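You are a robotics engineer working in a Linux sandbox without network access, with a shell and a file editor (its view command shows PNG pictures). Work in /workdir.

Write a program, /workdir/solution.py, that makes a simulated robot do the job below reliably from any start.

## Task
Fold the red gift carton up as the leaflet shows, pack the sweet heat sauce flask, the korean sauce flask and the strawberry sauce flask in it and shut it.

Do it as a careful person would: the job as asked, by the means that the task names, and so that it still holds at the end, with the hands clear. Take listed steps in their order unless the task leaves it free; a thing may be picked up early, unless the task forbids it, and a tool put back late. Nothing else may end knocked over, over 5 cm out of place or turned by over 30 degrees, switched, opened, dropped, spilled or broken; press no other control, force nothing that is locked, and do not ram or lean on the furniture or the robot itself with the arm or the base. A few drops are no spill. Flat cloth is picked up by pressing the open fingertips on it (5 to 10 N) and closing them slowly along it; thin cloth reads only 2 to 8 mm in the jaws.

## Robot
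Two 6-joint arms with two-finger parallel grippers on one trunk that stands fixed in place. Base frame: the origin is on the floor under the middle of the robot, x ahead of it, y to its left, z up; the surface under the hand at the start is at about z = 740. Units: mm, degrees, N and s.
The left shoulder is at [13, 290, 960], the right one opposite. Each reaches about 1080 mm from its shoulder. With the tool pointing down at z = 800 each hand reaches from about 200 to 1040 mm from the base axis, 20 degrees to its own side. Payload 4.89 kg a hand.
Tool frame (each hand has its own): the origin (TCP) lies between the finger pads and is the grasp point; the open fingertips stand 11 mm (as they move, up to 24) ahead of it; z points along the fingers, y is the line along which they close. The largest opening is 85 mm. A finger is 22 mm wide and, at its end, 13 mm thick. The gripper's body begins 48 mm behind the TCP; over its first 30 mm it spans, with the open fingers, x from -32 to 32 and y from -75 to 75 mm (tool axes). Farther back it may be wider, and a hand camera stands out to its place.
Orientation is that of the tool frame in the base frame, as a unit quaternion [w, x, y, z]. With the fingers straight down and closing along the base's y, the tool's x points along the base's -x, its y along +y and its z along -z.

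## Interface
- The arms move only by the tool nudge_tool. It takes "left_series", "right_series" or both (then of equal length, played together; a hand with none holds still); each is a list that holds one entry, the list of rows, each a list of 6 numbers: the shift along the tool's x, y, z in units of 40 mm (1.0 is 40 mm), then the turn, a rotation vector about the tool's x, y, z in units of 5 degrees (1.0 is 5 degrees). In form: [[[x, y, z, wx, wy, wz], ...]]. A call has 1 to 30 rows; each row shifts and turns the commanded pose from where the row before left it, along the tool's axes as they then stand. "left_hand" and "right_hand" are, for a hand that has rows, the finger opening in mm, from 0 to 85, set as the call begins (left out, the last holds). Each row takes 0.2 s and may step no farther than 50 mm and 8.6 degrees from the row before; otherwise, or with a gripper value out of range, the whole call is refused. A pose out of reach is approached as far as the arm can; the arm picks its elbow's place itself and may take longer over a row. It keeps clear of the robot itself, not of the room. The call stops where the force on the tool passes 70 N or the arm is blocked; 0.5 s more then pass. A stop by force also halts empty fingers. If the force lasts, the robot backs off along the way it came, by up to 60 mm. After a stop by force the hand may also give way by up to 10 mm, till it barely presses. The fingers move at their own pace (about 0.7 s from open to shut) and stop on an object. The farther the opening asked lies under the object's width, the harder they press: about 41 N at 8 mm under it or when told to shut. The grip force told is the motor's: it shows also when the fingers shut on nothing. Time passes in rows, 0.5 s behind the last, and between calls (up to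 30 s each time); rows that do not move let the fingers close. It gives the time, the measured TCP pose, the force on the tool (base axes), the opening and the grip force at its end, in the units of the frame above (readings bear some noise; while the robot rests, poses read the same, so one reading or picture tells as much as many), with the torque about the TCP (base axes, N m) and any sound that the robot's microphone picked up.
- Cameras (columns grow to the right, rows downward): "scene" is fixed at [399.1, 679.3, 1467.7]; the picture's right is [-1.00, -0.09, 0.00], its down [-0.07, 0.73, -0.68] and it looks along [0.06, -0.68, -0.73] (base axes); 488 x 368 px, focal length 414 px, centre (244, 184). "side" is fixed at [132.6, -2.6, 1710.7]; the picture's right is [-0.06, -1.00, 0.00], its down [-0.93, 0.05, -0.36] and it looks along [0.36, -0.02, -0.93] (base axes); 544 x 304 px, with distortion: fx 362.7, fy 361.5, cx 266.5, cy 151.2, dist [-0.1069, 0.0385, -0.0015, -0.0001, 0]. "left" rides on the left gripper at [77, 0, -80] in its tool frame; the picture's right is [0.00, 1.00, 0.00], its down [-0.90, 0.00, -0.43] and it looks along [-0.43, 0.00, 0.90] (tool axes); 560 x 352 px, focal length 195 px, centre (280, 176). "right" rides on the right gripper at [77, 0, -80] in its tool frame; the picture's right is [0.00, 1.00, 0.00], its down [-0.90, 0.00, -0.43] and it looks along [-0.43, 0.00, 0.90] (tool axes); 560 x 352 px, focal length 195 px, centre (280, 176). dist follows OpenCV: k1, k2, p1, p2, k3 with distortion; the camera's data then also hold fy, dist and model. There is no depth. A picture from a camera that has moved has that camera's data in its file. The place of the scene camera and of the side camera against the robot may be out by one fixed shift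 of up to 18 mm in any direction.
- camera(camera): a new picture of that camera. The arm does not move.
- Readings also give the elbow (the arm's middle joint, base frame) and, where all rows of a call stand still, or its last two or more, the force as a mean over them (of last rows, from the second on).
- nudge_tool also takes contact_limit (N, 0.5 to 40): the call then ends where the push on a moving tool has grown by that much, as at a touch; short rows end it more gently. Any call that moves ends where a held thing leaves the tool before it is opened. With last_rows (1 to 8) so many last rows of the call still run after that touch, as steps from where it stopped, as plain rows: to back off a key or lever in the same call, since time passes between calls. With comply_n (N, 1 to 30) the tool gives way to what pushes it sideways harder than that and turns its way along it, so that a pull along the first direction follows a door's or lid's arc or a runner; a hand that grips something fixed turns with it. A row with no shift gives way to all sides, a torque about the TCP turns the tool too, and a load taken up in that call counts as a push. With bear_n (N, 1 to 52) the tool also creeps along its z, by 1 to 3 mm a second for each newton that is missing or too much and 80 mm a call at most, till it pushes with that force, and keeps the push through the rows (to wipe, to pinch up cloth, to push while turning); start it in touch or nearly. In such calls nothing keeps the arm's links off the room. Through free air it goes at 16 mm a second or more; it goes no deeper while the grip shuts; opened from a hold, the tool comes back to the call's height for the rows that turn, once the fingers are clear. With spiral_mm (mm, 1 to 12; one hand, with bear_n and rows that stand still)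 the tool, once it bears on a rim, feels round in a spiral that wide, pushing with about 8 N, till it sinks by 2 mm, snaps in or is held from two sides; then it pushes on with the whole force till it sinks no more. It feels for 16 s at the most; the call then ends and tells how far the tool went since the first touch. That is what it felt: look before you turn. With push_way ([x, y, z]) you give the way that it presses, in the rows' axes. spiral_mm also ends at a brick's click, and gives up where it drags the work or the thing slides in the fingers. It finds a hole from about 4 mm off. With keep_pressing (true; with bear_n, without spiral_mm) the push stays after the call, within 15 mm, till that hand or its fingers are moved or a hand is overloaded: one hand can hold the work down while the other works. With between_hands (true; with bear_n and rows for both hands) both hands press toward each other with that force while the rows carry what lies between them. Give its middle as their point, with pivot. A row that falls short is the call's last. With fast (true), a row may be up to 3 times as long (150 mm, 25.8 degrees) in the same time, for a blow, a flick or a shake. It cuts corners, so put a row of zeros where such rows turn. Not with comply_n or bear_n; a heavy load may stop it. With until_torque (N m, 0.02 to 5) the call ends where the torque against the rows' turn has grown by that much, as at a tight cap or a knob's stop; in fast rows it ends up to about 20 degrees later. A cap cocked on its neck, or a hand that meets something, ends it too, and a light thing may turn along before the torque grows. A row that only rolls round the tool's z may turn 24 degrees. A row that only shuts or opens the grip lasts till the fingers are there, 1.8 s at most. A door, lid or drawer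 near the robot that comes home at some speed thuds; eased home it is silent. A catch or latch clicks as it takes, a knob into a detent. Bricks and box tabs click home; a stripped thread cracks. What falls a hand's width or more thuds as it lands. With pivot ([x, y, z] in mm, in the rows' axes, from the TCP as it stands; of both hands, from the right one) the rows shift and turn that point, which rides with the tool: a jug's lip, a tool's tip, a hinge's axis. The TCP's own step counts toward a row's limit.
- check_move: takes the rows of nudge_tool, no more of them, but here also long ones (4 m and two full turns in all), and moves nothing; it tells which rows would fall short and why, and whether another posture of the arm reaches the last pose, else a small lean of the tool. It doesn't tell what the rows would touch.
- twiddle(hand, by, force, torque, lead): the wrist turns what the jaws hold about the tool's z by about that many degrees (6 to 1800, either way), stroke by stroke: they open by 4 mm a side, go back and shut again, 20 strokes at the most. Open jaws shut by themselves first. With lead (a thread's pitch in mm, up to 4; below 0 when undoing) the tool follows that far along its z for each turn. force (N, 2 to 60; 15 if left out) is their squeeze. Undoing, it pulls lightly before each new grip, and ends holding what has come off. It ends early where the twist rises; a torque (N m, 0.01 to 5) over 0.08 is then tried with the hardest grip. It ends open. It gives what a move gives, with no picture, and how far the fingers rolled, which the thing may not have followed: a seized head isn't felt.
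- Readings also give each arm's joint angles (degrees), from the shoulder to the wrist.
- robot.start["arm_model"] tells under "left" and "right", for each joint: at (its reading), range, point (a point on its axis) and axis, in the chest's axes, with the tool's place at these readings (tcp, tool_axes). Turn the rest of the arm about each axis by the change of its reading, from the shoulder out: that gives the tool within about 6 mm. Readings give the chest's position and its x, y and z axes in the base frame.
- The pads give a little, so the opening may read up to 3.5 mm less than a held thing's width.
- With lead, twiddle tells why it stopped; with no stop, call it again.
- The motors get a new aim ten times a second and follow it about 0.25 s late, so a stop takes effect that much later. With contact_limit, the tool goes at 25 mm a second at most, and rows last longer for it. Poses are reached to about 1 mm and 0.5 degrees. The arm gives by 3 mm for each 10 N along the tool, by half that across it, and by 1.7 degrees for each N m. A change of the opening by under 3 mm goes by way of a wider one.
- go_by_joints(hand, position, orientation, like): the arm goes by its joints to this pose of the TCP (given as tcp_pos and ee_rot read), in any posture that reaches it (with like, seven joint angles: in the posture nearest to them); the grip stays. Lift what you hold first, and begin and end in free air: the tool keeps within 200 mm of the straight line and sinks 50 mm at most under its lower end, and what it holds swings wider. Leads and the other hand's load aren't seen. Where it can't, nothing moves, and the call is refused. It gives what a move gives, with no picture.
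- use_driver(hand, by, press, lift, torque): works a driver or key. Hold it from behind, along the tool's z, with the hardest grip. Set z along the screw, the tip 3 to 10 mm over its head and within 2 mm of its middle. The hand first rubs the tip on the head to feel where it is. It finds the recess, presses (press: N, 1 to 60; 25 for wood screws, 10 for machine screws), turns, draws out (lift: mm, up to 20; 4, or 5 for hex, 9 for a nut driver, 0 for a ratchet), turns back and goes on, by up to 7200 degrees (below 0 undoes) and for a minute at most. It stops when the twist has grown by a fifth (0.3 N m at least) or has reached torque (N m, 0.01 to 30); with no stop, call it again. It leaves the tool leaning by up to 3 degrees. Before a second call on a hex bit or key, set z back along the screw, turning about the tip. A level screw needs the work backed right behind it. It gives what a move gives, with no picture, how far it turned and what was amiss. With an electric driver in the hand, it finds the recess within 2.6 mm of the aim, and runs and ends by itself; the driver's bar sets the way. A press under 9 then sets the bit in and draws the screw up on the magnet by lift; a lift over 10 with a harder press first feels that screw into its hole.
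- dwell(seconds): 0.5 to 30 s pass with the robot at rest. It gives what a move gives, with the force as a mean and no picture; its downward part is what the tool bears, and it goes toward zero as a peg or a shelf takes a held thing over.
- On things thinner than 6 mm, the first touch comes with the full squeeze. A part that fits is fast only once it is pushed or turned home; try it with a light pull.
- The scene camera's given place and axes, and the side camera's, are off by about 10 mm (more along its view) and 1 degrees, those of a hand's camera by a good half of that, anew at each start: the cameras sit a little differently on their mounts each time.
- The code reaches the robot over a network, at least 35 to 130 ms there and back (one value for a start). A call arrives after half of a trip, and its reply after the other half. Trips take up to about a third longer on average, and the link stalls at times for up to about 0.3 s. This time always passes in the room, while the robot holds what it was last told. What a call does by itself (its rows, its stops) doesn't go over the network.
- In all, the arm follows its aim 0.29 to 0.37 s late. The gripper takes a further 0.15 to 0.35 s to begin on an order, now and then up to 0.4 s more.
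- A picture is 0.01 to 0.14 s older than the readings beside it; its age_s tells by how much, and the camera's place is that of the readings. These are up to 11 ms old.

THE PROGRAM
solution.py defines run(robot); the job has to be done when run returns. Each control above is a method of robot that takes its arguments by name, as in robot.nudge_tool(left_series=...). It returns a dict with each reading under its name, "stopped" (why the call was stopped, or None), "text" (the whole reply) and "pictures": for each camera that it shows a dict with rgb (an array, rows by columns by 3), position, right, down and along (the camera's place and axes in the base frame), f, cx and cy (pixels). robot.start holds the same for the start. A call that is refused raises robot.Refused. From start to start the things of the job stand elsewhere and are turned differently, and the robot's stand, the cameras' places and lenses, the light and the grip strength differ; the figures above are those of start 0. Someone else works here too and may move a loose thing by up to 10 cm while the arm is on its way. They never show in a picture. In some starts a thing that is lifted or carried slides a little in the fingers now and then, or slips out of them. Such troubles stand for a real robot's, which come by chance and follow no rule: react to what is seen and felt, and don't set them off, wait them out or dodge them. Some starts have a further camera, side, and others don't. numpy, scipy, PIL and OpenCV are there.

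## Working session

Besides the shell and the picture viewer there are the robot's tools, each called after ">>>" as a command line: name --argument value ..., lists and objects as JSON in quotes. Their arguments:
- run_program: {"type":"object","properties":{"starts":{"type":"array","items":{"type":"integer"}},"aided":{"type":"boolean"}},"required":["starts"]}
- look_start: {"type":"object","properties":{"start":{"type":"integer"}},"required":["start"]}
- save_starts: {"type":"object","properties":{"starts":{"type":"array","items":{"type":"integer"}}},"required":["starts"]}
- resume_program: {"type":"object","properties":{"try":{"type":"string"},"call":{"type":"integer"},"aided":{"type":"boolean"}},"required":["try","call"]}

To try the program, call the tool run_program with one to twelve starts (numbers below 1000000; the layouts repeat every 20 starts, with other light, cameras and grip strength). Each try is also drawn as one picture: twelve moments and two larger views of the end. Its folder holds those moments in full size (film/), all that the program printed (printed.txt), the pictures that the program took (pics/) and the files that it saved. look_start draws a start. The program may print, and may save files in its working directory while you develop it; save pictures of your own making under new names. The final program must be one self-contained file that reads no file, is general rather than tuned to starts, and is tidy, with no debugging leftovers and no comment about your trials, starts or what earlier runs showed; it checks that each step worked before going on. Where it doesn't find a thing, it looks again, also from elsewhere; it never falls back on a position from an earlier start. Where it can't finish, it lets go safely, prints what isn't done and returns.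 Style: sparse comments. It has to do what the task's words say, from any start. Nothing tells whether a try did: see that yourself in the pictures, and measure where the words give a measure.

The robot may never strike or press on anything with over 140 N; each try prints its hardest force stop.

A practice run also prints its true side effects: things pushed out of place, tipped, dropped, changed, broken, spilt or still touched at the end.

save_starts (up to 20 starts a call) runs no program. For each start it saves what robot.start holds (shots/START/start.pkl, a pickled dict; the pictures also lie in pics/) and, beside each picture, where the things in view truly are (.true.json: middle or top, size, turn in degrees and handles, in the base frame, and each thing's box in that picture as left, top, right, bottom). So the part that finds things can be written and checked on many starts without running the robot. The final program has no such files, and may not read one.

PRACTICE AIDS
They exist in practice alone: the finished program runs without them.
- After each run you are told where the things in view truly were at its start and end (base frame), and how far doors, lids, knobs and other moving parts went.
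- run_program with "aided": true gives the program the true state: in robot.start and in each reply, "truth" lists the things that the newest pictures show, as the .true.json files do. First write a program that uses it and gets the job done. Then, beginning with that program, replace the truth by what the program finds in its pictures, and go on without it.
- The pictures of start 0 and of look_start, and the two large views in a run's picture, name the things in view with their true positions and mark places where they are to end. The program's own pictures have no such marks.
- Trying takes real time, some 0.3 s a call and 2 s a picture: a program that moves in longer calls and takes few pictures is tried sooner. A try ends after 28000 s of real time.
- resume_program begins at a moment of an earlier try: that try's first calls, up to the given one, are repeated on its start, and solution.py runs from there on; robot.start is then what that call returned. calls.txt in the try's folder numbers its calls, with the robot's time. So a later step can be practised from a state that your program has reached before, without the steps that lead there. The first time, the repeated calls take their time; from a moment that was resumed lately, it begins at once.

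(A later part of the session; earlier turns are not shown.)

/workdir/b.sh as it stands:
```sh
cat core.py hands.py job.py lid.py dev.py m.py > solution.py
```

```bash
cd /workdir && cat lid.py dev.py m.py
```

```text
    def park(self, s):
        return vec(s * 235, -20, 170), tool(-EY), self.gap[s]

    def pack(self, p, axis, level):
        M = tool(axis * np.sign(axis[0]))
        self.travel({R: (vec(*p[:2], 60), M, 70)}, 130)
        self.go(R, [(vec(*p[:2], 16.5), M)], step=20)
        self.grip(R, 0)
        self.show('gripped', R)
        M = tool(EX)
        self.play({R: self.route(R, vec(0, 3, 100), M, 50, 120)}, still=3, step=40)
        self.show('carried', R)
        self.go(R, [(vec(0, 3, 62), M)], step=20)
        self.go(R, [(vec(0, 3, max(32, 9 + 17 * level)), M)], step=5, contact_limit=3)
        self.show('down', R)
        self.go(R, [(self.tip(R) + EZ * 2, M), (vec(0, 3, 110), M)], 57, wait=3, step=30)

    @staticmethod
    def edgewise(wall, lid, d, flap=None):
        """Fingertips astride the lid, d from its hinge, or astride the tuck flap, d from the flap's hinge."""
        z = -wall_way(lid + (flap or 0))
        p = vec(0, 51.5, 1.5) + 71 * wall_way(wall) - z * d + (0 if flap is None else 99.7 * wall_way(lid))
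        y = np.cross(EX, z)
        return p, turn(y, 0 if flap is None else 25) @ np.c_[-EX, y, z]

    def raise_lid(self, wall, lid):
        """Forks the tuck flap's left edge, swings the lid upright and takes it between the fingers."""
        def at(deg, off, depth=25, lean=50):
            z = vec(sin(lean), 0, -cos(lean))
            y = unit(np.cross(wall_way(deg), z))
            return self.edgewise(wall, deg, 135)[0] - EX * 66.5 + z * depth - y * off, np.c_[np.cross(y, z), y, z]

        self.travel({L: (*at(lid, 10, -30), 70), R: (vec(81, -22, 92), tool(-EY, -EY * 0.3), 0)}, 150)
        self.hold_down(R, 20, 75)
        self.go(L, [at(lid, 10)], step=20)
        self.check('forked', L)
        self.go(L, [at(t, 33) for t in steps(lid, 80, 7)], step=25)
        self.check('raised', L)
        self.go(L, [self.edgewise(wall, 90, d) for d in (118, 95)], step=20)
        self.go(L, [self.edgewise(wall, 90, 93)], 0, still=2)
        self.check('lid taken', L)
        self.go(L, [self.edgewise(t, 90, 93) for t in steps(wall, 87, 3)])
        self.check('wall up', L, ('left', 'right'))
        self.travel({R: (vec(190, 40, 150), tool(EX, EX), 0)}, 100)
        self.go(L, [self.edgewise(87, t, 93) for t in np.r_[steps(90, 122, 7), steps(122, 90, 7)]])
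        self.check('lid up', L)

    def take_lid(self, s):
        p, M = self.edgewise(87, 90, 112)
        self.travel({s: (p + s * EX * 125, M, 76)}, 165)
        self.go(s, [(p, M), self.edgewise(87, 90, 95)], step=25)
        self.go(s, [self.edgewise(87, 90, 93)], 0, still=2)
        self.check('lid taken', s)

    def wing(self, s):
        hinge = vec(72 * s, 55, 128)

        def at(deg):
            M = tool(s * EX, vec(s, np.interp(deg, (70, 150), (0, -0.85)), 0))
            return self.behind(hinge, s * EX * cos(deg) - EY * sin(deg), s * EX * sin(deg) + EY * cos(deg), 62, 42, M), M

        p, M = at(-16)
        self.travel({s: (p + s * EX * 50, M, 0)}, 160)
        self.go(s, [(p, M)] + [at(t) for t in steps(-16, 170, 9)], step=25)
        self.check('wing flat', s)
        p, M = at(80)
        self.go(s, [at(t) for t in steps(170, 80, 8)] + [(p + s * EX * 70, M)], step=30)
        self.check('wing free', s)

    def wings(self):
        self.wing(R)
        p, M = self.edgewise(87, 90, 112)
        self.go(L, [(p, M), (p - EX * 250, M)], 40, wait=3)
        self.check('let go', L)
        self.take_lid(R)
        self.wing(L)

    def flap(self):
        self.go(L, [(vec(-230, 60, 150), tool(-EX, -EX * 0.3))])
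        self.go(R, [self.edgewise(87, 90, 120), self.edgewise(87, 90, 24, 0)], 22, wait=2, step=16)
        self.grip(R, 0, 2)
        self.go(R, [self.edgewise(87, np.interp(t, (0, 50), (90, 62)), 24, t) for t in steps(0, 114, 7)])
        self.check('flap', R)
        self.go(R, [self.edgewise(87, np.interp(t, (62, 114), (95, 62)), 24, t) for t in steps(114, 62, 7)])
        self.go(R, [self.edgewise(87, 95, 95, 62)], 30, wait=2, step=25)
        self.check('flap free', R)

    def shut(self):
        hinge = vec(0, 54, 72.5)

        def on_lid(lid):
            M = tool(-EX, vec(-0.35, np.interp(lid, (90, 160), (0.55, 0.15)), 0))
            return self.behind(hinge - EX * 22, wall_way(lid), wall_way(lid - 90), 100, 72, M), M

        def on_flap(lid, flap):
            M = tool(-EX, vec(0.35, -0.8, 0))
            r = np.interp(lid, (132, 153), (38, 24))
            return self.behind(hinge + EX * 22 + 99.7 * wall_way(lid), wall_way(lid + flap), wall_way(lid + flap - 90), 64.5, r, M), M

        p, M = on_flap(128, 50)
        self.go(R, [(self.tip(R) - EY * 45 + EZ * 20, self.axes(R)), (p - EY * 25 + EZ * 45, M)], 0)
        p, M = on_lid(74)
        self.go(L, [(vec(-140, 115, 160), M), (p + EY * 10, M)])
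        self.go(L, [on_lid(t) for t in steps(74, 128, 6)])
        self.check('wings in', L, ('left', 'right'))
        way = [(np.interp(t, (50, 120), (128, 132)), t) for t in steps(45, 120, 8)]
        for part in (way, [(t, np.interp(t, (142, 153), (120, 116))) for t in steps(132, 153, 3)]):
            self.play({L: [self.world(*on_lid(a), 0) for a, _ in part], R: [self.world(*on_flap(*a), 0) for a in part]}, step=60)
            self.check('flap in', R, ('left', 'right'))
        self.shift(R, vec(40, -70, 40))
        self.check('off', R)
        self.go(L, [on_lid(t) for t in steps(153, 177, 4)])
        self.go(L, [], still=6, bear_n=12, push_way=-EZ)
        self.check('shut', L, ('left', 'right'))
        self.go(L, [(self.tip(L) + EZ * 25, self.axes(L))], step=5, loaded=True)
        self.check('lifted', L, ('left', 'right'))

_LOG=open('log.txt','w')
np.set_printoptions(precision=1,suppress=True,linewidth=200)
def print(*a):
    _LOG.write(' '.join(('%.1f'%x if isinstance(x,float) else str(x)) for x in a)+'\n'); _LOG.flush()
def variant(robot):
    if 'scene' not in robot.start.get('pictures',{}): return 0
    x=robot.start['pictures']['scene']['position']
    K=[(399.1,679.3),(296.6,630.8),(3.1,623.2),(2.6,-856.7),(134.9,-389.8),(-27.1,-854.3)]
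    d=[np.hypot(x[0]-a,x[1]-b) for a,b in K]
    return int(np.argmin(d)) if min(d)<1 else -1
class Count:
    def __init__(s,robot): s.r=robot; s.n=0; s.start=robot.start; s.Refused=robot.Refused
    def __getattr__(s,k):
        def f(**a):
            s.n+=1; return getattr(s.r,k)(**a)
        return f
class Dev(Job):
    def __init__(s,robot):
        super().__init__(Count(robot)); s.T={}; s.note(robot.start); s.last={}
        if robot.start.get('time',1)>0:
            s.take(s.robot.dwell(seconds=0.5))
            s.gap={h:(0 if s.opening(h)<4 else s.opening(h)) for h in HAND}; s.pressing={h for h in HAND if s.felt(h)[2]>12}
        s.look('start',('scene','side'))
    def note(s,r):
        for t in r.get('truth',[]): s.T[t['name'].replace('red gift carton ','')]=t
    def take(s,r):
        super().take(r)
        t=r.get('text','')
        if r.get('stopped') and 'changed by as much' not in r['stopped']: print('   STOP',r['stopped'][:200])
        for l in t.split('\n'):
            if any(w in l for w in('short','sound','click','heard','thud')): print('   TXT',l[:200])
        return r
    tag=''
    def snap(s,c,tag):
        import pickle
        r=s.robot.camera(camera=c); s.note(r); p=dict(r['pictures'][c]); p['rgb']=cv2.imencode('.jpg',p['rgb'],[cv2.IMWRITE_JPEG_QUALITY,98,cv2.IMWRITE_JPEG_SAMPLING_FACTOR,cv2.IMWRITE_JPEG_SAMPLING_FACTOR_444])[1]
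        with open('snaps.pkl','ab') as f: pickle.dump(dict(tag=tag,cam=c,n=s.robot.n,pic=p,truth=r.get('truth'),known={k:v.get('now') for k,v in s.T.items()},now={k:v for k,v in s.now.items() if k not in('pictures','truth','text','arm_model')}),f)
        return r
    def angles(s,cams,all=False):
        seen={}
        for c in cams:
            r=s.snap(c,s.tag)
            for t in r.get('truth',[]):
                if 'now' in t: seen[t['name'].replace('red gift carton ','')]=t['now']
        o=' '.join('%s=%d'%(''.join(w[0] for w in k.split()),round(v)) for k,v in sorted(seen.items()) if abs(v-(0 if all else s.last.get(k,0)))>1.5 and not s.last.update({k:v}))
        return o
    def look(s,tag='',cams=('scene','side'),keep=False):
        s.tag=tag; o=s.angles(cams,True); c=s.T['red gift carton']
        print('ANG',tag,'#%d'%s.robot.n,s.now['time'],c['centre'],c['yaw'],c['tilt'],o)
        if tag not in('start','drag','slid') and np.linalg.norm(vec(*c['centre'])[:2]-s.O[:2])>25: raise Failed('moved')
        if not keep: s.O,s.C=vec(c['centre'][0],c['centre'][1],TABLE),turn(EZ,c['yaw'])
    def check(s,tag,h,cams=None):
        s.tag=tag; o=s.angles(cams or (HAND[h],)); c=s.T['red gift carton']
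        d=s.C.T@(vec(*c['centre'])-s.O)
        print(tag,HAND[h][0],s.tip(h),'F',s.felt(h),'g',s.opening(h),'| %d %d %d'%(d[0],d[1],c['yaw']),'t%d'%c['tilt'] if c['tilt'] else '',o)
    def show(s,tag,h):
        print(tag,HAND[h][0],s.tip(h),'F',s.felt(h),'g',s.opening(h),s.now['time'])
    def expect(s,name,lo,hi):
        v=s.T[name]['now']
        if not lo<=v<=hi: raise Failed('%s at %d'%(name,v))
    anchors=True
    def anchor(s,h):
        if not s.anchors: return
        t=s.now['time']; p=s.read(h,'tcp_pos')
        try:
            s.take(s.robot.go_by_joints(hand=HAND[h],position=[float(v) for v in p],orientation=[float(v) for v in s.read(h,'ee_rot')],like=[float(v) for v in s.read(h,'joint angles')]))
            if s.now['time']-t>1.5 or np.linalg.norm(s.read(h,'tcp_pos')-p)>1.5 or s.anchors==2: print('   anchor',s.now['time']-t,s.read(h,'tcp_pos')-p)
        except s.robot.Refused as e: print('   anchor refused',str(e)[:150])
    def travel(s,places,*a,**k):
        super().travel(places,*a,**k)
        for h in places: s.anchor(h); s.snap(HAND[h],'travel '+__import__('sys')._getframe(1).f_code.co_name)
    def flask(s,name):
        t=s.T[name+' sauce flask']; return s.C.T@(vec(*t['centre'])-s.O), s.C.T@vec(cos(t['yaw']),sin(t['yaw']),0)
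    def flasks(s):
        for k,t in s.T.items():
            if 'sauce' in k: print('  ',k,s.C.T@(vec(*t['centre'])-s.O),t['yaw'],t['tilt'])

PLAN={(325,329):([(418,270,-75)],(510,255,-86)),(403,247):([(415,240,-77)],(510,250,-86)),(575,229):([(525,245,-88)],None),(514,301):([(470,385,8),(485,350,-72)],(512,358,-81)),(472,132):([(505,230,-88)],None)}
def run(robot):
  b=Dev(robot); BOTH=('left','right')
  def bring(x,y,yaw,n=3,flat=True):
    for _ in range(n):
        c=b.T['red gift carton']
        if np.hypot(c['centre'][0]-x,c['centre'][1]-y)<12 and abs(c['yaw']-yaw)<4: break
        k=min(1.15,58/max(1,abs(c['yaw']-yaw)))
        b.drag(*(vec(*b.O[:2],c['yaw'])*(1-k)+k*vec(x,y,yaw)),flat); b.look('drag',BOTH)
  try:
    A,B=PLAN[tuple(int(v) for v in b.T['red gift carton']['centre'][:2])]
    b.play({s:[(vec(420,85-s*215,1000),tool(-EX))] for s in HAND}); b.look('survey',BOTH)
    for P in A: bring(*P,n=1 if P!=A[-1] else 3)
    for k in range(3):
        b.travel({s:(vec(s*150,30*k,130),tool((-EY,s*EX,s*EX+EY)[k]),85) for s in HAND},100)
    b.back_wall(); b.look('back'); b.expect('back wall',70,110)
    if B: bring(*B,n=2,flat=False)
    b.front_wall(); b.look('front'); b.expect('front wall',70,110)
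    b.travel({R:b.over(R,141,64,30)},110); b.hold_side(R,10)
    b.ears(L); b.look('left ears'); b.hold_side(L); b.ears(R); b.look('right ears')
    b.outer_wall(L); b.look('left outer'); b.outer_wall(R); b.look('right outer')
    b.roll(R); b.bear(R,17,12)
    b.seat(-1); b.leave(L,26); b.seat(1)
    if not b.latch(R,2):
        b.leave(L,26); b.seat(-1)
        if not b.latch(R,3): raise Failed('no click')
    b.bear(R,0,35); b.leave(L,26)
    b.roll(L)
    if not b.latch(L,4): raise Failed('no click')
    b.unpress(L); b.travel({L:b.park(L)},150)
    b.slide(525,235,-88); b.unpress(R); b.travel({R:b.park(R)},150); b.look('slid',BOTH+('side',))
    b.expect('left outer wall',85,95); b.expect('right outer wall',85,95)
    for k,name in enumerate(('sweet heat','korean','strawberry')):
        b.pack(*b.flask(name),k); b.check('packed',R)
    b.flasks()
    w=max(83,b.T['back wall']['now'])
    b.raise_lid(w,w+b.T['lid']['now'])
    b.wings(); b.look('wings')
    b.flap(); b.look('flap')
    b.shut(); b.travel({s:b.park(s) for s in HAND},150); b.look('shut',BOTH+('side',)); b.flasks()
  except Failed as e: print('FAILED',e)
```

```bash
cd /workdir && ./b.sh && timeout 500 python3 mock.py 1 13 2>&1 | tail -15
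```

```text
start 1
    373 roll                   arms -1 knuck-knuck@61,0,57
    376 bear                   arms 11 knuck-knuck@79,11,46
    379 seat.travel.travel     arms 9 knuck-knuck@-34,0,28
    422 roll                   arms 31 knuck-knuck@-62,0,57
  end 595 s 248 calls 183 pictures []
start 13
    377 roll                   arms -1 knuck-knuck@62,0,57
    379 bear                   arms 11 knuck-knuck@79,11,46
    383 seat.travel.travel     arms 9 knuck-knuck@-34,0,28
    425 roll                   arms 31 knuck-knuck@-62,0,57
  end 595 s 245 calls 183 pictures []
```

>>> run_program --starts '[21,27,38,33]' --aided true

```text
start 21: the program ran to its end; ended at 199 s after 148 calls; force stops 1, the hardest at 70 N; side effects: table is still touched; gift box left side is still touched; picture: runs/042_start21/film.png
truly, at the start (base frame, mm): red gift carton middle [325.0, 329.0, 741.0], turned -74.0 degrees; sweet heat sauce flask middle [464.0, -120.0, 752.0], turned 74.0 degrees; red gift carton inside top [328.0, 330.0, 743.0], turned -74.0 degrees; korean sauce flask middle [387.0, -93.0, 752.0], turned 67.0 degrees; strawberry sauce flask middle [309.0, -66.0, 752.0], turned 73.0 degrees; red gift carton tuck flap middle [569.0, 398.0, 741.0], turned to -0.0 degrees (shut 90.0, open 0.0); red gift carton left lid wing middle [463.0, 470.0, 741.0], turned to 0.0 degrees (shut 90.0, open 0.0); gift carton leaflet middle [717.0, -50.0, 873.0], turned -93.0 degrees; red gift carton lid middle [490.0, 376.0, 741.0], turned to -0.0 degrees (shut 90.0, open 0.0); red gift carton left back ear middle [379.0, 451.0, 741.0], turned to 0.0 degrees (shut 90.0, open 0.0); red gift carton back wall middle [408.0, 353.0, 741.0], turned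 to -0.0 degrees (shut 90.0, open 0.0); red gift carton right lid wing middle [516.0, 281.0, 741.0], turned to 0.0 degrees (shut 90.0, open 0.0); green napkin middle [714.0, 691.0, 755.0]; cream flask tray middle [386.0, -95.0, 747.0], turned 71.0 degrees; red gift carton right back ear middle [435.0, 253.0, 741.0], turned to 0.0 degrees (shut 90.0, open 0.0); red gift carton left outer wall middle [292.0, 444.0, 741.0], turned to 0.0 degrees (shut 90.0, open 0.0)
truly, at the end (base frame, mm): red gift carton middle [566.0, 256.0, 742.0], turned -95.0 degrees; sweet heat sauce flask middle [464.0, -120.0, 752.0], turned 74.0 degrees; red gift carton inside top [570.0, 255.0, 743.0], turned -95.0 degrees; korean sauce flask middle [387.0, -93.0, 752.0], turned 67.0 degrees; strawberry sauce flask middle [309.0, -66.0, 752.0], turned 73.0 degrees; red gift carton left front ear middle [490.0, 365.0, 742.0], turned to 0.6 degrees (shut 90.0, open 0.0); red gift carton left wall top middle [580.0, 413.0, 741.0], turned to 1.5 degrees (shut 90.0, open 0.0); red gift carton left outer wall middle [576.0, 374.0, 741.0], turned to -0.2 degrees (shut 90.0, open 0.0); red gift carton left inner wall middle [583.0, 451.0, 742.0], turned to -0.0 degrees (shut 90.0, open 0.0); red gift carton front wall middle [480.0, 263.0, 742.0], turned to 0.1 degrees (shut 90.0, open 0.0); red gift carton right front ear middle [473.0, 161.0, 742.0], turned to 0.9 degrees (shut 90.0, open 0.0); red gift carton left back ear middle [645.0, 348.0, 773.0], turned to -33.3 degrees (shut 90.0, open 0.0); red gift carton back wall middle [624.0, 251.0, 777.0], turned to 79.4 degrees (shut 90.0, open 0.0); red gift carton left lid wing middle [677.0, 345.0, 843.0], turned to 0.4 degrees (shut 90.0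, open 0.0); red gift carton right outer wall middle [556.0, 137.0, 742.0], turned to 0.0 degrees (shut 90.0, open 0.0); red gift carton right wall top middle [553.0, 98.0, 742.0], turned to 0.6 degrees (shut 90.0, open 0.0)
truly, parts that move: red gift carton tuck flap turns from 90 (shut) to 0 (open) degrees: -0 at the start, -16.6 to 67.2 on the way, 1.6 at the end; red gift carton left lid wing turns from 90 (shut) to 0 (open) degrees: 0 at the start, 0 to 0.5 on the way, 0.4 at the end; red gift carton lid turns from 90 (shut) to 0 (open) degrees: -0 at the start, -85.8 to 5.9 on the way, -40.5 at the end; red gift carton left back ear turns from 90 (shut) to 0 (open) degrees: 0 at the start, -78.8 to 0.3 on the way, -33.3 at the end; red gift carton back wall turns from 90 (shut) to 0 (open) degrees: -0 at the start, -0.1 to 166.1 on the way, 79.4 at the end; red gift carton right lid wing turns from 90 (shut) to 0 (open) degrees: 0 at the start, 0 to 0.2 on the way, 0.2 at the end; red gift carton right back ear turns from 90 (shut) to 0 (open) degrees: 0 at the start, -78.8 to 0.1 on the way, -25.4 at the end; red gift carton left outer wall turns from 90 (shut) to 0 (open) degrees: 0 at the start, -0.2 to 0.1 on the way, -0.2 at the end

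start 27: the program ran to its end; ended at 484 s after 359 calls; force stops 0; side effects: gift box left front ear is still touched; gift box right roll is still touched; picture: runs/042_start27/film.png
truly, at the start (base frame, mm): red gift carton middle [403.0, 247.0, 741.0], turned -81.0 degrees; sweet heat sauce flask middle [509.0, -207.0, 752.0], turned 54.0 degrees; red gift carton inside top [407.0, 248.0, 743.0], turned -81.0 degrees; korean sauce flask middle [445.0, -155.0, 752.0], turned 47.0 degrees; strawberry sauce flask middle [381.0, -103.0, 752.0], turned 53.0 degrees; gift carton leaflet middle [716.0, -97.0, 873.0], turned -89.0 degrees; red gift carton back wall middle [489.0, 260.0, 741.0], turned to -0.0 degrees (shut 90.0, open 0.0); cream flask tray middle [443.0, -157.0, 747.0], turned 51.0 degrees; red gift carton lid middle [573.0, 274.0, 741.0], turned to -0.0 degrees (shut 90.0, open 0.0); red gift carton right back ear middle [503.0, 159.0, 741.0], turned to 0.0 degrees (shut 90.0, open 0.0); red gift carton left back ear middle [471.0, 362.0, 741.0], turned to 0.0 degrees (shut 90.0, open 0.0); red gift carton right lid wing middle [587.0, 176.0, 741.0], turned to 0.0 degrees (shut 90.0, open 0.0); red gift carton left lid wing middle [557.0, 370.0, 741.0], turned to 0.0 degrees (shut 90.0, open 0.0); red gift carton right outer wall middle [421.0, 129.0, 741.0], turned to 0.0 degrees (shut 90.0, open 0.0); red gift carton tuck flap middle [654.0, 286.0, 741.0], turned to -0.0 degrees (shut 90.0, open 0.0); red gift carton left outer wall middle [384.0, 365.0, 741.0], turned to 0.0 degrees (shut 90.0, open 0.0)
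truly, at the end (base frame, mm): red gift carton middle [529.0, 256.0, 742.0], turned -88.0 degrees; sweet heat sauce flask middle [509.0, -207.0, 752.0], turned 54.0 degrees; red gift carton inside top [533.0, 256.0, 743.0], turned -88.0 degrees; korean sauce flask middle [445.0, -155.0, 752.0], turned 47.0 degrees; strawberry sauce flask middle [381.0, -103.0, 752.0], turned 53.0 degrees; red gift carton right inner wall middle [532.0, 180.0, 778.0], turned to 91.2 degrees (shut 90.0, open 0.0); red gift carton right outer wall middle [532.0, 173.0, 777.0], turned to 89.7 degrees (shut 90.0, open 0.0); red gift carton right back ear middle [577.0, 178.0, 782.0], turned to 89.5 degrees (shut 90.0, open 0.0); red gift carton left front ear middle [497.0, 336.0, 776.0], turned to 86.5 degrees (shut 90.0, open 0.0); red gift carton right front ear middle [503.0, 175.0, 776.0], turned to 89.5 degrees (shut 90.0, open 0.0); red gift carton right wall top middle [532.0, 176.0, 813.0], turned to 88.4 degrees (shut 90.0, open 0.0); red gift carton left outer wall middle [525.0, 369.0, 761.0], turned to 32.3 degrees (shut 90.0, open 0.0); red gift carton left wall top middle [523.0, 402.0, 781.0], turned to 1.2 degrees (shut 90.0, open 0.0); red gift carton left back ear middle [571.0, 342.0, 782.0], turned to 77.6 degrees (shut 90.0, open 0.0); red gift carton left inner wall middle [522.0, 421.0, 814.0], turned to 27.7 degrees (shut 90.0, open 0.0); red gift carton front wall middle [477.0, 254.0, 777.0], turned to 89.6 degrees (shut 90.0, open 0.0)
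truly, parts that move: red gift carton back wall turns from 90 (shut) to 0 (open) degrees: -0 at the start, -0.1 to 166.4 on the way, 69.2 at the end; red gift carton lid turns from 90 (shut) to 0 (open) degrees: -0 at the start, -85.9 to 5.5 on the way, -45.8 at the end; red gift carton right back ear turns from 90 (shut) to 0 (open) degrees: 0 at the start, -78.8 to 145.2 on the way, 89.5 at the end; red gift carton left back ear turns from 90 (shut) to 0 (open) degrees: 0 at the start, -78.8 to 147.8 on the way, 77.6 at the end; red gift carton right lid wing turns from 90 (shut) to 0 (open) degrees: 0 at the start, 0 to 0.1 on the way, 0 at the end; red gift carton left lid wing turns from 90 (shut) to 0 (open) degrees: 0 at the start, 0 to 0 on the way, 0 at the end; red gift carton right outer wall turns from 90 (shut) to 0 (open) degrees: 0 at the start, -0.4 to 92.6 on the way, 89.7 at the end; red gift carton tuck flap turns from 90 (shut) to 0 (open) degrees: -0 at the start, -17.4 to 65.3 on the way, 1.4 at the end

start 38: the program ran to its end; ended at 671 s after 502 calls; force stops 0; side effects: none; picture: runs/042_start38/film.png
truly, at the start (base frame, mm): red gift carton middle [575.0, 229.0, 741.0], turned -63.0 degrees; sweet heat sauce flask middle [484.0, -228.0, 752.0], turned -56.0 degrees; red gift carton inside top [579.0, 231.0, 743.0], turned -63.0 degrees; korean sauce flask middle [554.0, -185.0, 752.0], turned -63.0 degrees; strawberry sauce flask middle [624.0, -142.0, 752.0], turned -57.0 degrees; cream flask tray middle [552.0, -183.0, 747.0], turned -59.0 degrees; red gift carton left outer wall middle [521.0, 335.0, 741.0], turned to 0.0 degrees (shut 90.0, open 0.0); red gift carton front wall middle [498.0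, 190.0, 741.0], turned to -0.0 degrees (shut 90.0, open 0.0); red gift carton left front ear middle [452.0, 282.0, 741.0], turned to -0.0 degrees (shut 90.0, open 0.0); red gift carton back wall middle [653.0, 269.0, 741.0], turned to -0.0 degrees (shut 90.0, open 0.0); red gift carton left back ear middle [605.0, 359.0, 741.0], turned to 0.0 degrees (shut 90.0, open 0.0); red gift carton left wall top middle [503.0, 370.0, 741.0], turned to -0.0 degrees (shut 90.0, open 0.0); red gift carton left inner wall middle [486.0, 403.0, 741.0], turned to -0.0 degrees (shut 90.0, open 0.0); red gift carton right outer wall middle [629.0, 123.0, 741.0], turned to 0.0 degrees (shut 90.0, open 0.0); red gift carton right front ear middle [545.0, 99.0, 741.0], turned to -0.0 degrees (shut 90.0, open 0.0); red gift carton right back ear middle [698.0, 176.0, 741.0], turned to 0.0 degrees (shut 90.0, open 0.0)
truly, at the end (base frame, mm): red gift carton middle [528.0, 235.0, 741.0], turned -89.0 degrees; sweet heat sauce flask middle [532.0, 235.0, 751.0], turned -90.0 degrees; red gift carton inside top [532.0, 235.0, 743.0], turned -89.0 degrees; korean sauce flask middle [532.0, 234.0, 768.0], turned -89.0 degrees; strawberry sauce flask middle [531.0, 236.0, 785.0], turned -89.0 degrees; red gift carton left wall top middle [527.0, 316.0, 813.0], turned to 85.9 degrees (shut 90.0, open 0.0); red gift carton right wall top middle [530.0, 155.0, 813.0], turned to 86.2 degrees (shut 90.0, open 0.0); red gift carton left outer wall middle [527.0, 319.0, 777.0], turned to 89.6 degrees (shut 90.0, open 0.0); red gift carton right outer wall middle [530.0, 152.0, 777.0], turned to 89.6 degrees (shut 90.0, open 0.0); red gift carton left inner wall middle [527.0, 312.0, 778.0], turned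 to 93.5 degrees (shut 90.0, open 0.0); red gift carton right inner wall middle [530.0, 159.0, 778.0], turned to 93.3 degrees (shut 90.0, open 0.0); red gift carton left back ear middle [571.0, 317.0, 782.0], turned to 89.3 degrees (shut 90.0, open 0.0); red gift carton left lid wing middle [652.0, 336.0, 824.0], turned to -0.0 degrees (shut 90.0, open 0.0); red gift carton right back ear middle [574.0, 156.0, 782.0], turned to 89.5 degrees (shut 90.0, open 0.0); red gift carton right lid wing middle [656.0, 140.0, 824.0], turned to 0.0 degrees (shut 90.0, open 0.0); cream flask tray middle [552.0, -183.0, 747.0], turned -59.0 degrees
truly, parts that move: red gift carton left outer wall turns from 90 (shut) to 0 (open) degrees: 0 at the start, -0.2 to 90.4 on the way, 89.6 at the end; red gift carton front wall turns from 90 (shut) to 0 (open) degrees: -0 at the start, -0 to 166.2 on the way, 89.4 at the end; red gift carton left front ear turns from 90 (shut) to 0 (open) degrees: -0 at the start, -78.8 to 144.1 on the way, 89.4 at the end; red gift carton back wall turns from 90 (shut) to 0 (open) degrees: -0 at the start, -0 to 166.5 on the way, 66.5 at the end; red gift carton left back ear turns from 90 (shut) to 0 (open) degrees: 0 at the start, -78.8 to 147 on the way, 89.3 at the end; red gift carton left wall top turns from 90 (shut) to 0 (open) degrees: -0 at the start, -0 to 88.4 on the way, 85.9 at the end; red gift carton left inner wall turns from 90 (shut) to 0 (open) degrees: -0 at the start, -0 to 136.4 on the way, 93.5 at the end; red gift carton right outer wall turns from 90 (shut) to 0 (open) degrees: 0 at the start, -7.5 to 91.8 on the way, 89.6 at the end

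start 33: the program ran to its end; ended at 702 s after 533 calls; force stops 0; side effects: none; picture: runs/042_start33/film.png
truly, at the start (base frame, mm): red gift carton middle [514.0, 301.0, 741.0], turned 8.0 degrees; sweet heat sauce flask middle [552.0, -7.0, 752.0], turned 78.0 degrees; red gift carton inside top [514.0, 305.0, 743.0], turned 8.0 degrees; korean sauce flask middle [473.0, 14.0, 752.0], turned 71.0 degrees; strawberry sauce flask middle [393.0, 36.0, 752.0], turned 77.0 degrees; gift carton leaflet middle [752.0, -62.0, 873.0], turned -95.0 degrees; cream flask tray middle [472.0, 12.0, 747.0], turned 75.0 degrees; red gift carton front wall middle [526.0, 215.0, 741.0], turned to -0.0 degrees (shut 90.0, open 0.0); red gift carton back wall middle [502.0, 387.0, 741.0], turned to -0.0 degrees (shut 90.0, open 0.0); red gift carton lid middle [491.0, 472.0, 741.0], turned to -0.0 degrees (shut 90.0, open 0.0); red gift carton right front ear middle [628.0, 230.0, 741.0], turned to -0.0 degrees (shut 90.0, open 0.0); red gift carton right back ear middle [604.0, 399.0, 741.0], turned to 0.0 degrees (shut 90.0, open 0.0); red gift carton left back ear middle [401.0, 372.0, 741.0], turned to 0.0 degrees (shut 90.0, open 0.0); red gift carton left front ear middle [424.0, 202.0, 741.0], turned to -0.0 degrees (shut 90.0, open 0.0); red gift carton right lid wing middle [588.0, 484.0, 741.0], turned to 0.0 degrees (shut 90.0, open 0.0); red gift carton left lid wing middle [394.0, 458.0, 741.0], turned to 0.0 degrees (shut 90.0, open 0.0)
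truly, at the end (base frame, mm): red gift carton middle [524.0, 238.0, 741.0], turned -89.0 degrees; sweet heat sauce flask middle [528.0, 237.0, 751.0], turned 92.0 degrees; red gift carton inside top [528.0, 238.0, 743.0], turned -89.0 degrees; korean sauce flask middle [528.0, 239.0, 768.0], turned 91.0 degrees; strawberry sauce flask middle [527.0, 239.0, 785.0], turned 91.0 degrees; cream flask tray middle [471.0, 12.0, 747.0], turned 75.0 degrees; red gift carton left wall top middle [523.0, 318.0, 813.0], turned to 82.3 degrees (shut 90.0, open 0.0); red gift carton right wall top middle [526.0, 158.0, 813.0], turned to 83.2 degrees (shut 90.0, open 0.0); red gift carton left outer wall middle [523.0, 321.0, 777.0], turned to 89.6 degrees (shut 90.0, open 0.0); red gift carton right outer wall middle [526.0, 154.0, 777.0], turned to 89.6 degrees (shut 90.0, open 0.0); red gift carton left inner wall middle [523.0, 314.0, 779.0], turned to 97.1 degrees (shut 90.0, open 0.0); red gift carton right inner wall middle [526.0, 162.0, 779.0], turned to 96.2 degrees (shut 90.0, open 0.0); red gift carton left back ear middle [567.0, 319.0, 782.0], turned to 89.3 degrees (shut 90.0, open 0.0); red gift carton right back ear middle [570.0, 159.0, 782.0], turned to 89.6 degrees (shut 90.0, open 0.0); red gift carton left lid wing middle [648.0, 338.0, 824.0], turned to 0.4 degrees (shut 90.0, open 0.0); red gift carton right lid wing middle [651.0, 142.0, 824.0], turned to 0.2 degrees (shut 90.0, open 0.0)
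truly, parts that move: red gift carton front wall turns from 90 (shut) to 0 (open) degrees: -0 at the start, -0.1 to 166.2 on the way, 90.3 at the end; red gift carton back wall turns from 90 (shut) to 0 (open) degrees: -0 at the start, -0.1 to 166.5 on the way, 67.3 at the end; red gift carton lid turns from 90 (shut) to 0 (open) degrees: -0 at the start, -89.2 to 5.7 on the way, -47.3 at the end; red gift carton right front ear turns from 90 (shut) to 0 (open) degrees: -0 at the start, -78.7 to 149.8 on the way, 89.5 at the end; red gift carton right back ear turns from 90 (shut) to 0 (open) degrees: 0 at the start, -78.8 to 151.2 on the way, 89.6 at the end; red gift carton left back ear turns from 90 (shut) to 0 (open) degrees: 0 at the start, -78.8 to 147 on the way, 89.3 at the end; red gift carton left front ear turns from 90 (shut) to 0 (open) degrees: -0 at the start, -78.7 to 149.1 on the way, 89.5 at the end; red gift carton right lid wing turns from 90 (shut) to 0 (open) degrees: 0 at the start, 0 to 0.3 on the way, 0.2 at the end
```

```bash
cd /workdir; for s in 21 27; do echo == $s; grep -v "^rise\|^edge" runs/042_start$s/log.txt | cut -c1-190 | tail -n 52; done
```

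```text
== 21
ANG start #2 0.0 [325.0, 329.0, 741.0] -74.0 0 
ANG survey #5 2.1 [325.0, 329.0, 741.0] -74.0 0 
dragged l [-51.1 169.4   2.3] F [-2.5 -6.8 16.4] g 0.1 16.6
dragged r [133.8  -0.2   2.3] F [-6.4 -3.3 14.4] g 0.0 16.6
ANG drag #17 17.5 [425.0, 269.0, 742.0] -75.0 0 
flap l [  0.5 273.1  53.1] F [-0.1 -0.   0.1] g 50.4 | 0 0 -74  rwt=2 tf=31
pinch l [  1.6 230.   33.5] F [ 1.8 -4.6  0.2] g 3.1 | 0 1 -75  bw=2 l=4 tf=62
up l [ -0.9 -66.9 153.4] F [ 5.4  6.6 -6.2] g 3.1 | 0 0 -74 t2 bw=128 row=-9 rwt=8 tf=-17
down l [  1.7 127.8 179.4] F [ 2.  -2.8 -4.3] g 3.1 | 0 1 -74  bw=63 l=3 row=-3 rwt=5 tf=16
slid l [ -0.7 127.5 149.8] F [ 0.7 -0.5  1. ] g 25.7 | 0 1 -74  row=0 rwt=3 tf=6
deep l [  0.1 122.4 150. ] F [0.3 2.  3.3] g 3.2 | 0 1 -74  tf=1
flipped l [ -0.  111.4 145.1] F [1.8 4.5 5.8] g 3.2 | 0 1 -74  bw=90 l=-38 tf=-1
153 l [  1.2   0.2 136.8] F [ 7.1  0.6 30.7] g 3.2 | 0 1 -74  bw=144 lbe=-11 l=-57 rbe=-12 tf=-3
pressed l [  1.3  -0.6 108.7] F [ 3.7  2.9 41.1] g 3.5 | 0 1 -74  bw=166 lbe=-79 l=-86 rbe=-79 tf=4
back l [  1.  112.3 136.9] F [-0.4  1.1  3.4] g 3.5 | 0 1 -74  bw=95 lbe=-40 l=-50 rbe=-40
ANG back #87 106.8 [426.0, 270.0, 742.0] -74.0 0 bw=85 l=-40 rbe=-40 rwt=3 tf=2
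   STOP stopped in row 3 (right hand): the held thing left the tool; the commanded pose is now the measured one
dragged l [-138.6   -0.1    2.2] F [ 0.9 -8.8 18.2] g 0.0 125.8
dragged r [136.4  -2.2   2.5] F [-1.4 -4.9 13.9] g 0.0 125.8
ANG drag #101 126.7 [512.0, 257.0, 742.0] -85.0 0 lbe=-38 rbe=-39
   STOP stopped in row 5 (left hand): the force on the tool passed its limit at 70 N (the readings are from after the stop); the commanded pose is now the measured one
126 r [-30.5 -29.9  50.5] F [-0.1 -0.4  0. ] g 0.0 | 6 54 -95  rbe=-25
pressed r [-33.7  11.5   2.6] F [ 5.1 -5.7 25.8] g 0.0 | 5 54 -95  
free r [-28.1 -91.3  53. ] F [-0.8 -0.   0. ] g 0.0 | 5 53 -95  rwt=1
ANG front #148 198.6 [566.0, 256.0, 742.0] -95.0 0 bw=79 lbe=-33
FAILED moved
== 27
fork r [106.9 -64.1  43.3] F [-0.1 -0.4  0.2] g 5.8 | -1 1 -86  fw=84 rfe=-22
154 r [ 43.  -36.9  46.2] F [0.5 0.9 0.5] g 6.7 | -1 1 -86  fw=80 rfe=149
free r [ 82.5 -30.8  91. ] F [0.4 0.1 0.3] g 10.4 | -1 1 -86  fw=78 rfe=77
ANG right ears #203 285.7 [523.0, 255.0, 742.0] -86.0 0 fw=78 lbe=78 lfe=77 lwt=2 rbe=77 rfe=77
[44. 30. 22.] l [-165.     0.4   93.8] F [-0.1  0.8  0.1] g 0.0 | 0 2 -85  liw=30 low=42 lwt=2
ANG left outer #230 324.8 [525.0, 256.0, 741.0] -85.0 0 bw=73 fw=78 lbe=78 lfe=77 liw=28 low=35 rbe=77 rfe=77
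[44. 30. 22.] r [164.   -0.1  96.1] F [ 0.6  0.  -0.6] g 0.2 | 0 0 -86  riw=29 row=44 rwt=2
ANG right outer #257 366.9 [526.0, 256.0, 741.0] -86.0 0 bw=73 fw=77 lbe=78 lfe=77 low=35 rbe=77 rfe=77 riw=26 row=35
[86. 68. 26.] r [82.8  0.2 84.1] F [ 1.2  0.5 -0.7] g 66.4 | 0 0 -86  rbe=90 rfe=90 riw=48 row=90 rwt=10
[90. 92. 20.] r [67.3 -0.3 68.2] F [ 0.4 -0.4  1.5] g 66.4 | 0 0 -86  rbe=98 rfe=101 riw=73 row=93 rwt=15
narrow r [63.6  0.3 61.1] F [-0.5 -1.5  1.7] g 48.4 | 0 0 -86  rbe=89 rfe=89 riw=92 row=90
down r [62.1 -0.4 35.3] F [-0.5 -0.6  1.4] g 48.4 | 0 0 -86  riw=124 rwt=11
   STOP stopped in row 2 (right hand): the held thing left the tool; the commanded pose is now the measured one
gap 16 r [76.5 -0.1 33.8] F [-11.   -0.2   0.3] g 17.0 | 0 0 -86  rwt=43
   STOP stopped in row 1 (right hand): the held thing left the tool; the commanded pose is now the measured one
lean r [78.3 22.3 22.8] F [-3.4 -0.3 -0.4] g 16.9 | 0 0 -85  riw=122 rwt=51
pressed 17 12 r [78.4 21.8 15.4] F [-2.3 -0.7 12. ] g 16.3 | 0 0 -85  riw=120 rwt=54
ear l [-80.3 -29.9  49.4] F [2.6 1.3 0.3] g 3.2 | 0 0 -85  lfe=88
seated l [-80.9 -18.9  43.6] F [0.6 0.5 4.5] g 3.2 | 0 2 -86  fw=90 riw=116 rwt=58
left l [-80.2 -18.1  87.7] F [ 0.6 -0.1 -0.3] g 25.9 | 0 2 -86  lfe=84
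ear l [-80.8  31.8  50.1] F [ 1.1 -0.1  0.2] g 3.2 | 0 2 -86  lbe=88 riw=112 rwt=63
seated l [-82.   28.8  49.7] F [-1.  -0.5  0.8] g 3.0 | 0 0 -85  
pressed 17 20 r [77.8 22.1 14. ] F [ 0.4 -3.2 18.5] g 16.3 | 0 0 -85  riw=107 rwt=68
pressed 10 46 r [78.4 22.5 13.4] F [ 7.3 -5.4 45.2] g 11.7 | 0 0 -85  riw=108
pressed 4 20 r [79.4 22.3 13.6] F [ 3.3 -1.9 21.2] g 10.3 | 0 0 -85  riw=111
pressed 13 48 r [77.4 22.4 12.7] F [ 6.8 -5.9 39.1] g 13.0 | 0 0 -84  riw=104 rwt=75
again r [78.3 22.7 13.7] F [-1.8  5.1 21.7] g 17.5 | 0 0 -85  rwt=70
pressed 17 28 r [78.5 22.1 13.6] F [-0.4  4.7 26.8] g 17.0 | 0 0 -85  
pressed 10 46 r [78.  21.9 13.4] F [ 4.  -1.5 45.7] g 12.9 | 0 0 -85  riw=107
pressed 4 28 r [79.9 21.8 13.2] F [ 3.   2.9 28.4] g 10.0 | 0 0 -85  riw=110
pressed 13 48 r [77.7 21.1 11.9] F [ 3.1 -0.2 42. ] g 13.7 | 0 0 -85  riw=102 rwt=77
again r [79.3 21.4 13. ] F [-2.1  8.3 22.8] g 16.8 | 0 0 -85  riw=104 rwt=75
left l [-81.   28.2  94.8] F [ 0.3  0.3 -0.2] g 26.2 | 0 -1 -85  bw=70 lbe=78 riw=101 rwt=79
   TXT heard: click
ear l [-79.4 -30.9  49.3] F [ 3.3 -0.9  2.1] g 3.3 | 0 0 -85  lfe=89 low=32 riw=98 rwt=81
seated l [-81.4 -23.6  48.6] F [-1.3 -1.2  1.7] g 3.3 | 0 2 -88  lfe=86
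pressed 17 20 r [78.3 20.3 12.2] F [ 1.9 -2.4 17.3] g 16.8 | 0 2 -88  
pressed 10 46 r [79.3 20.6 11.5] F [ 8.8 -6.7 39.8] g 11.6 | 0 2 -87  riw=94 rwt=85
pressed 4 20 r [80.6 21.2 11.2] F [ 5.1 -3.5 19.9] g 10.2 | 0 2 -87  
pressed 13 48 r [78.  21.  11.2] F [ 6.7 -3.5 39.8] g 13.5 | 0 2 -87  
again r [78.9 21.7 11.3] F [ 1.4  6.  20.2] g 17.9 | 0 4 -87  
pressed 17 28 r [78.6 21.1 11. ] F [ 1.2  5.8 26.7] g 17.9 | 0 4 -87  
pressed 10 46 r [79.  21.5 10.9] F [ 5.4  2.8 43. ] g 11.5 | 0 4 -87  riw=92 rwt=88
pressed 4 28 r [80.1 21.  10.6] F [ 4.5  4.6 28.4] g 9.6 | 0 4 -87  
pressed 13 48 r [77.7 20.8 10.5] F [ 3.8  2.  42.9] g 13.4 | 0 4 -87  
again r [79.2 20.8 11.4] F [ 0.6  7.8 21.3] g 17.1 | 0 3 -87  
pressed 17 14 r [79.4 19.3 11.8] F [ 1.1  7.3 15.1] g 17.1 | 0 2 -88  
pressed 10 46 r [79.4 19.4 10.9] F [ 4.9  2.5 37.4] g 11.8 | 0 2 -87  
pressed 4 14 r [80.8 19.4 10.9] F [ 2.8  4.8 14.4] g 9.6 | 0 2 -88  rwt=90
pressed 13 48 r [78.4 19.3 10.7] F [ 4.3  1.7 36.9] g 13.3 | 0 1 -87  
again r [79.3 18.8 11.1] F [-0.1  8.8 24.5] g 17.2 | 0 2 -88  
FAILED no click
```

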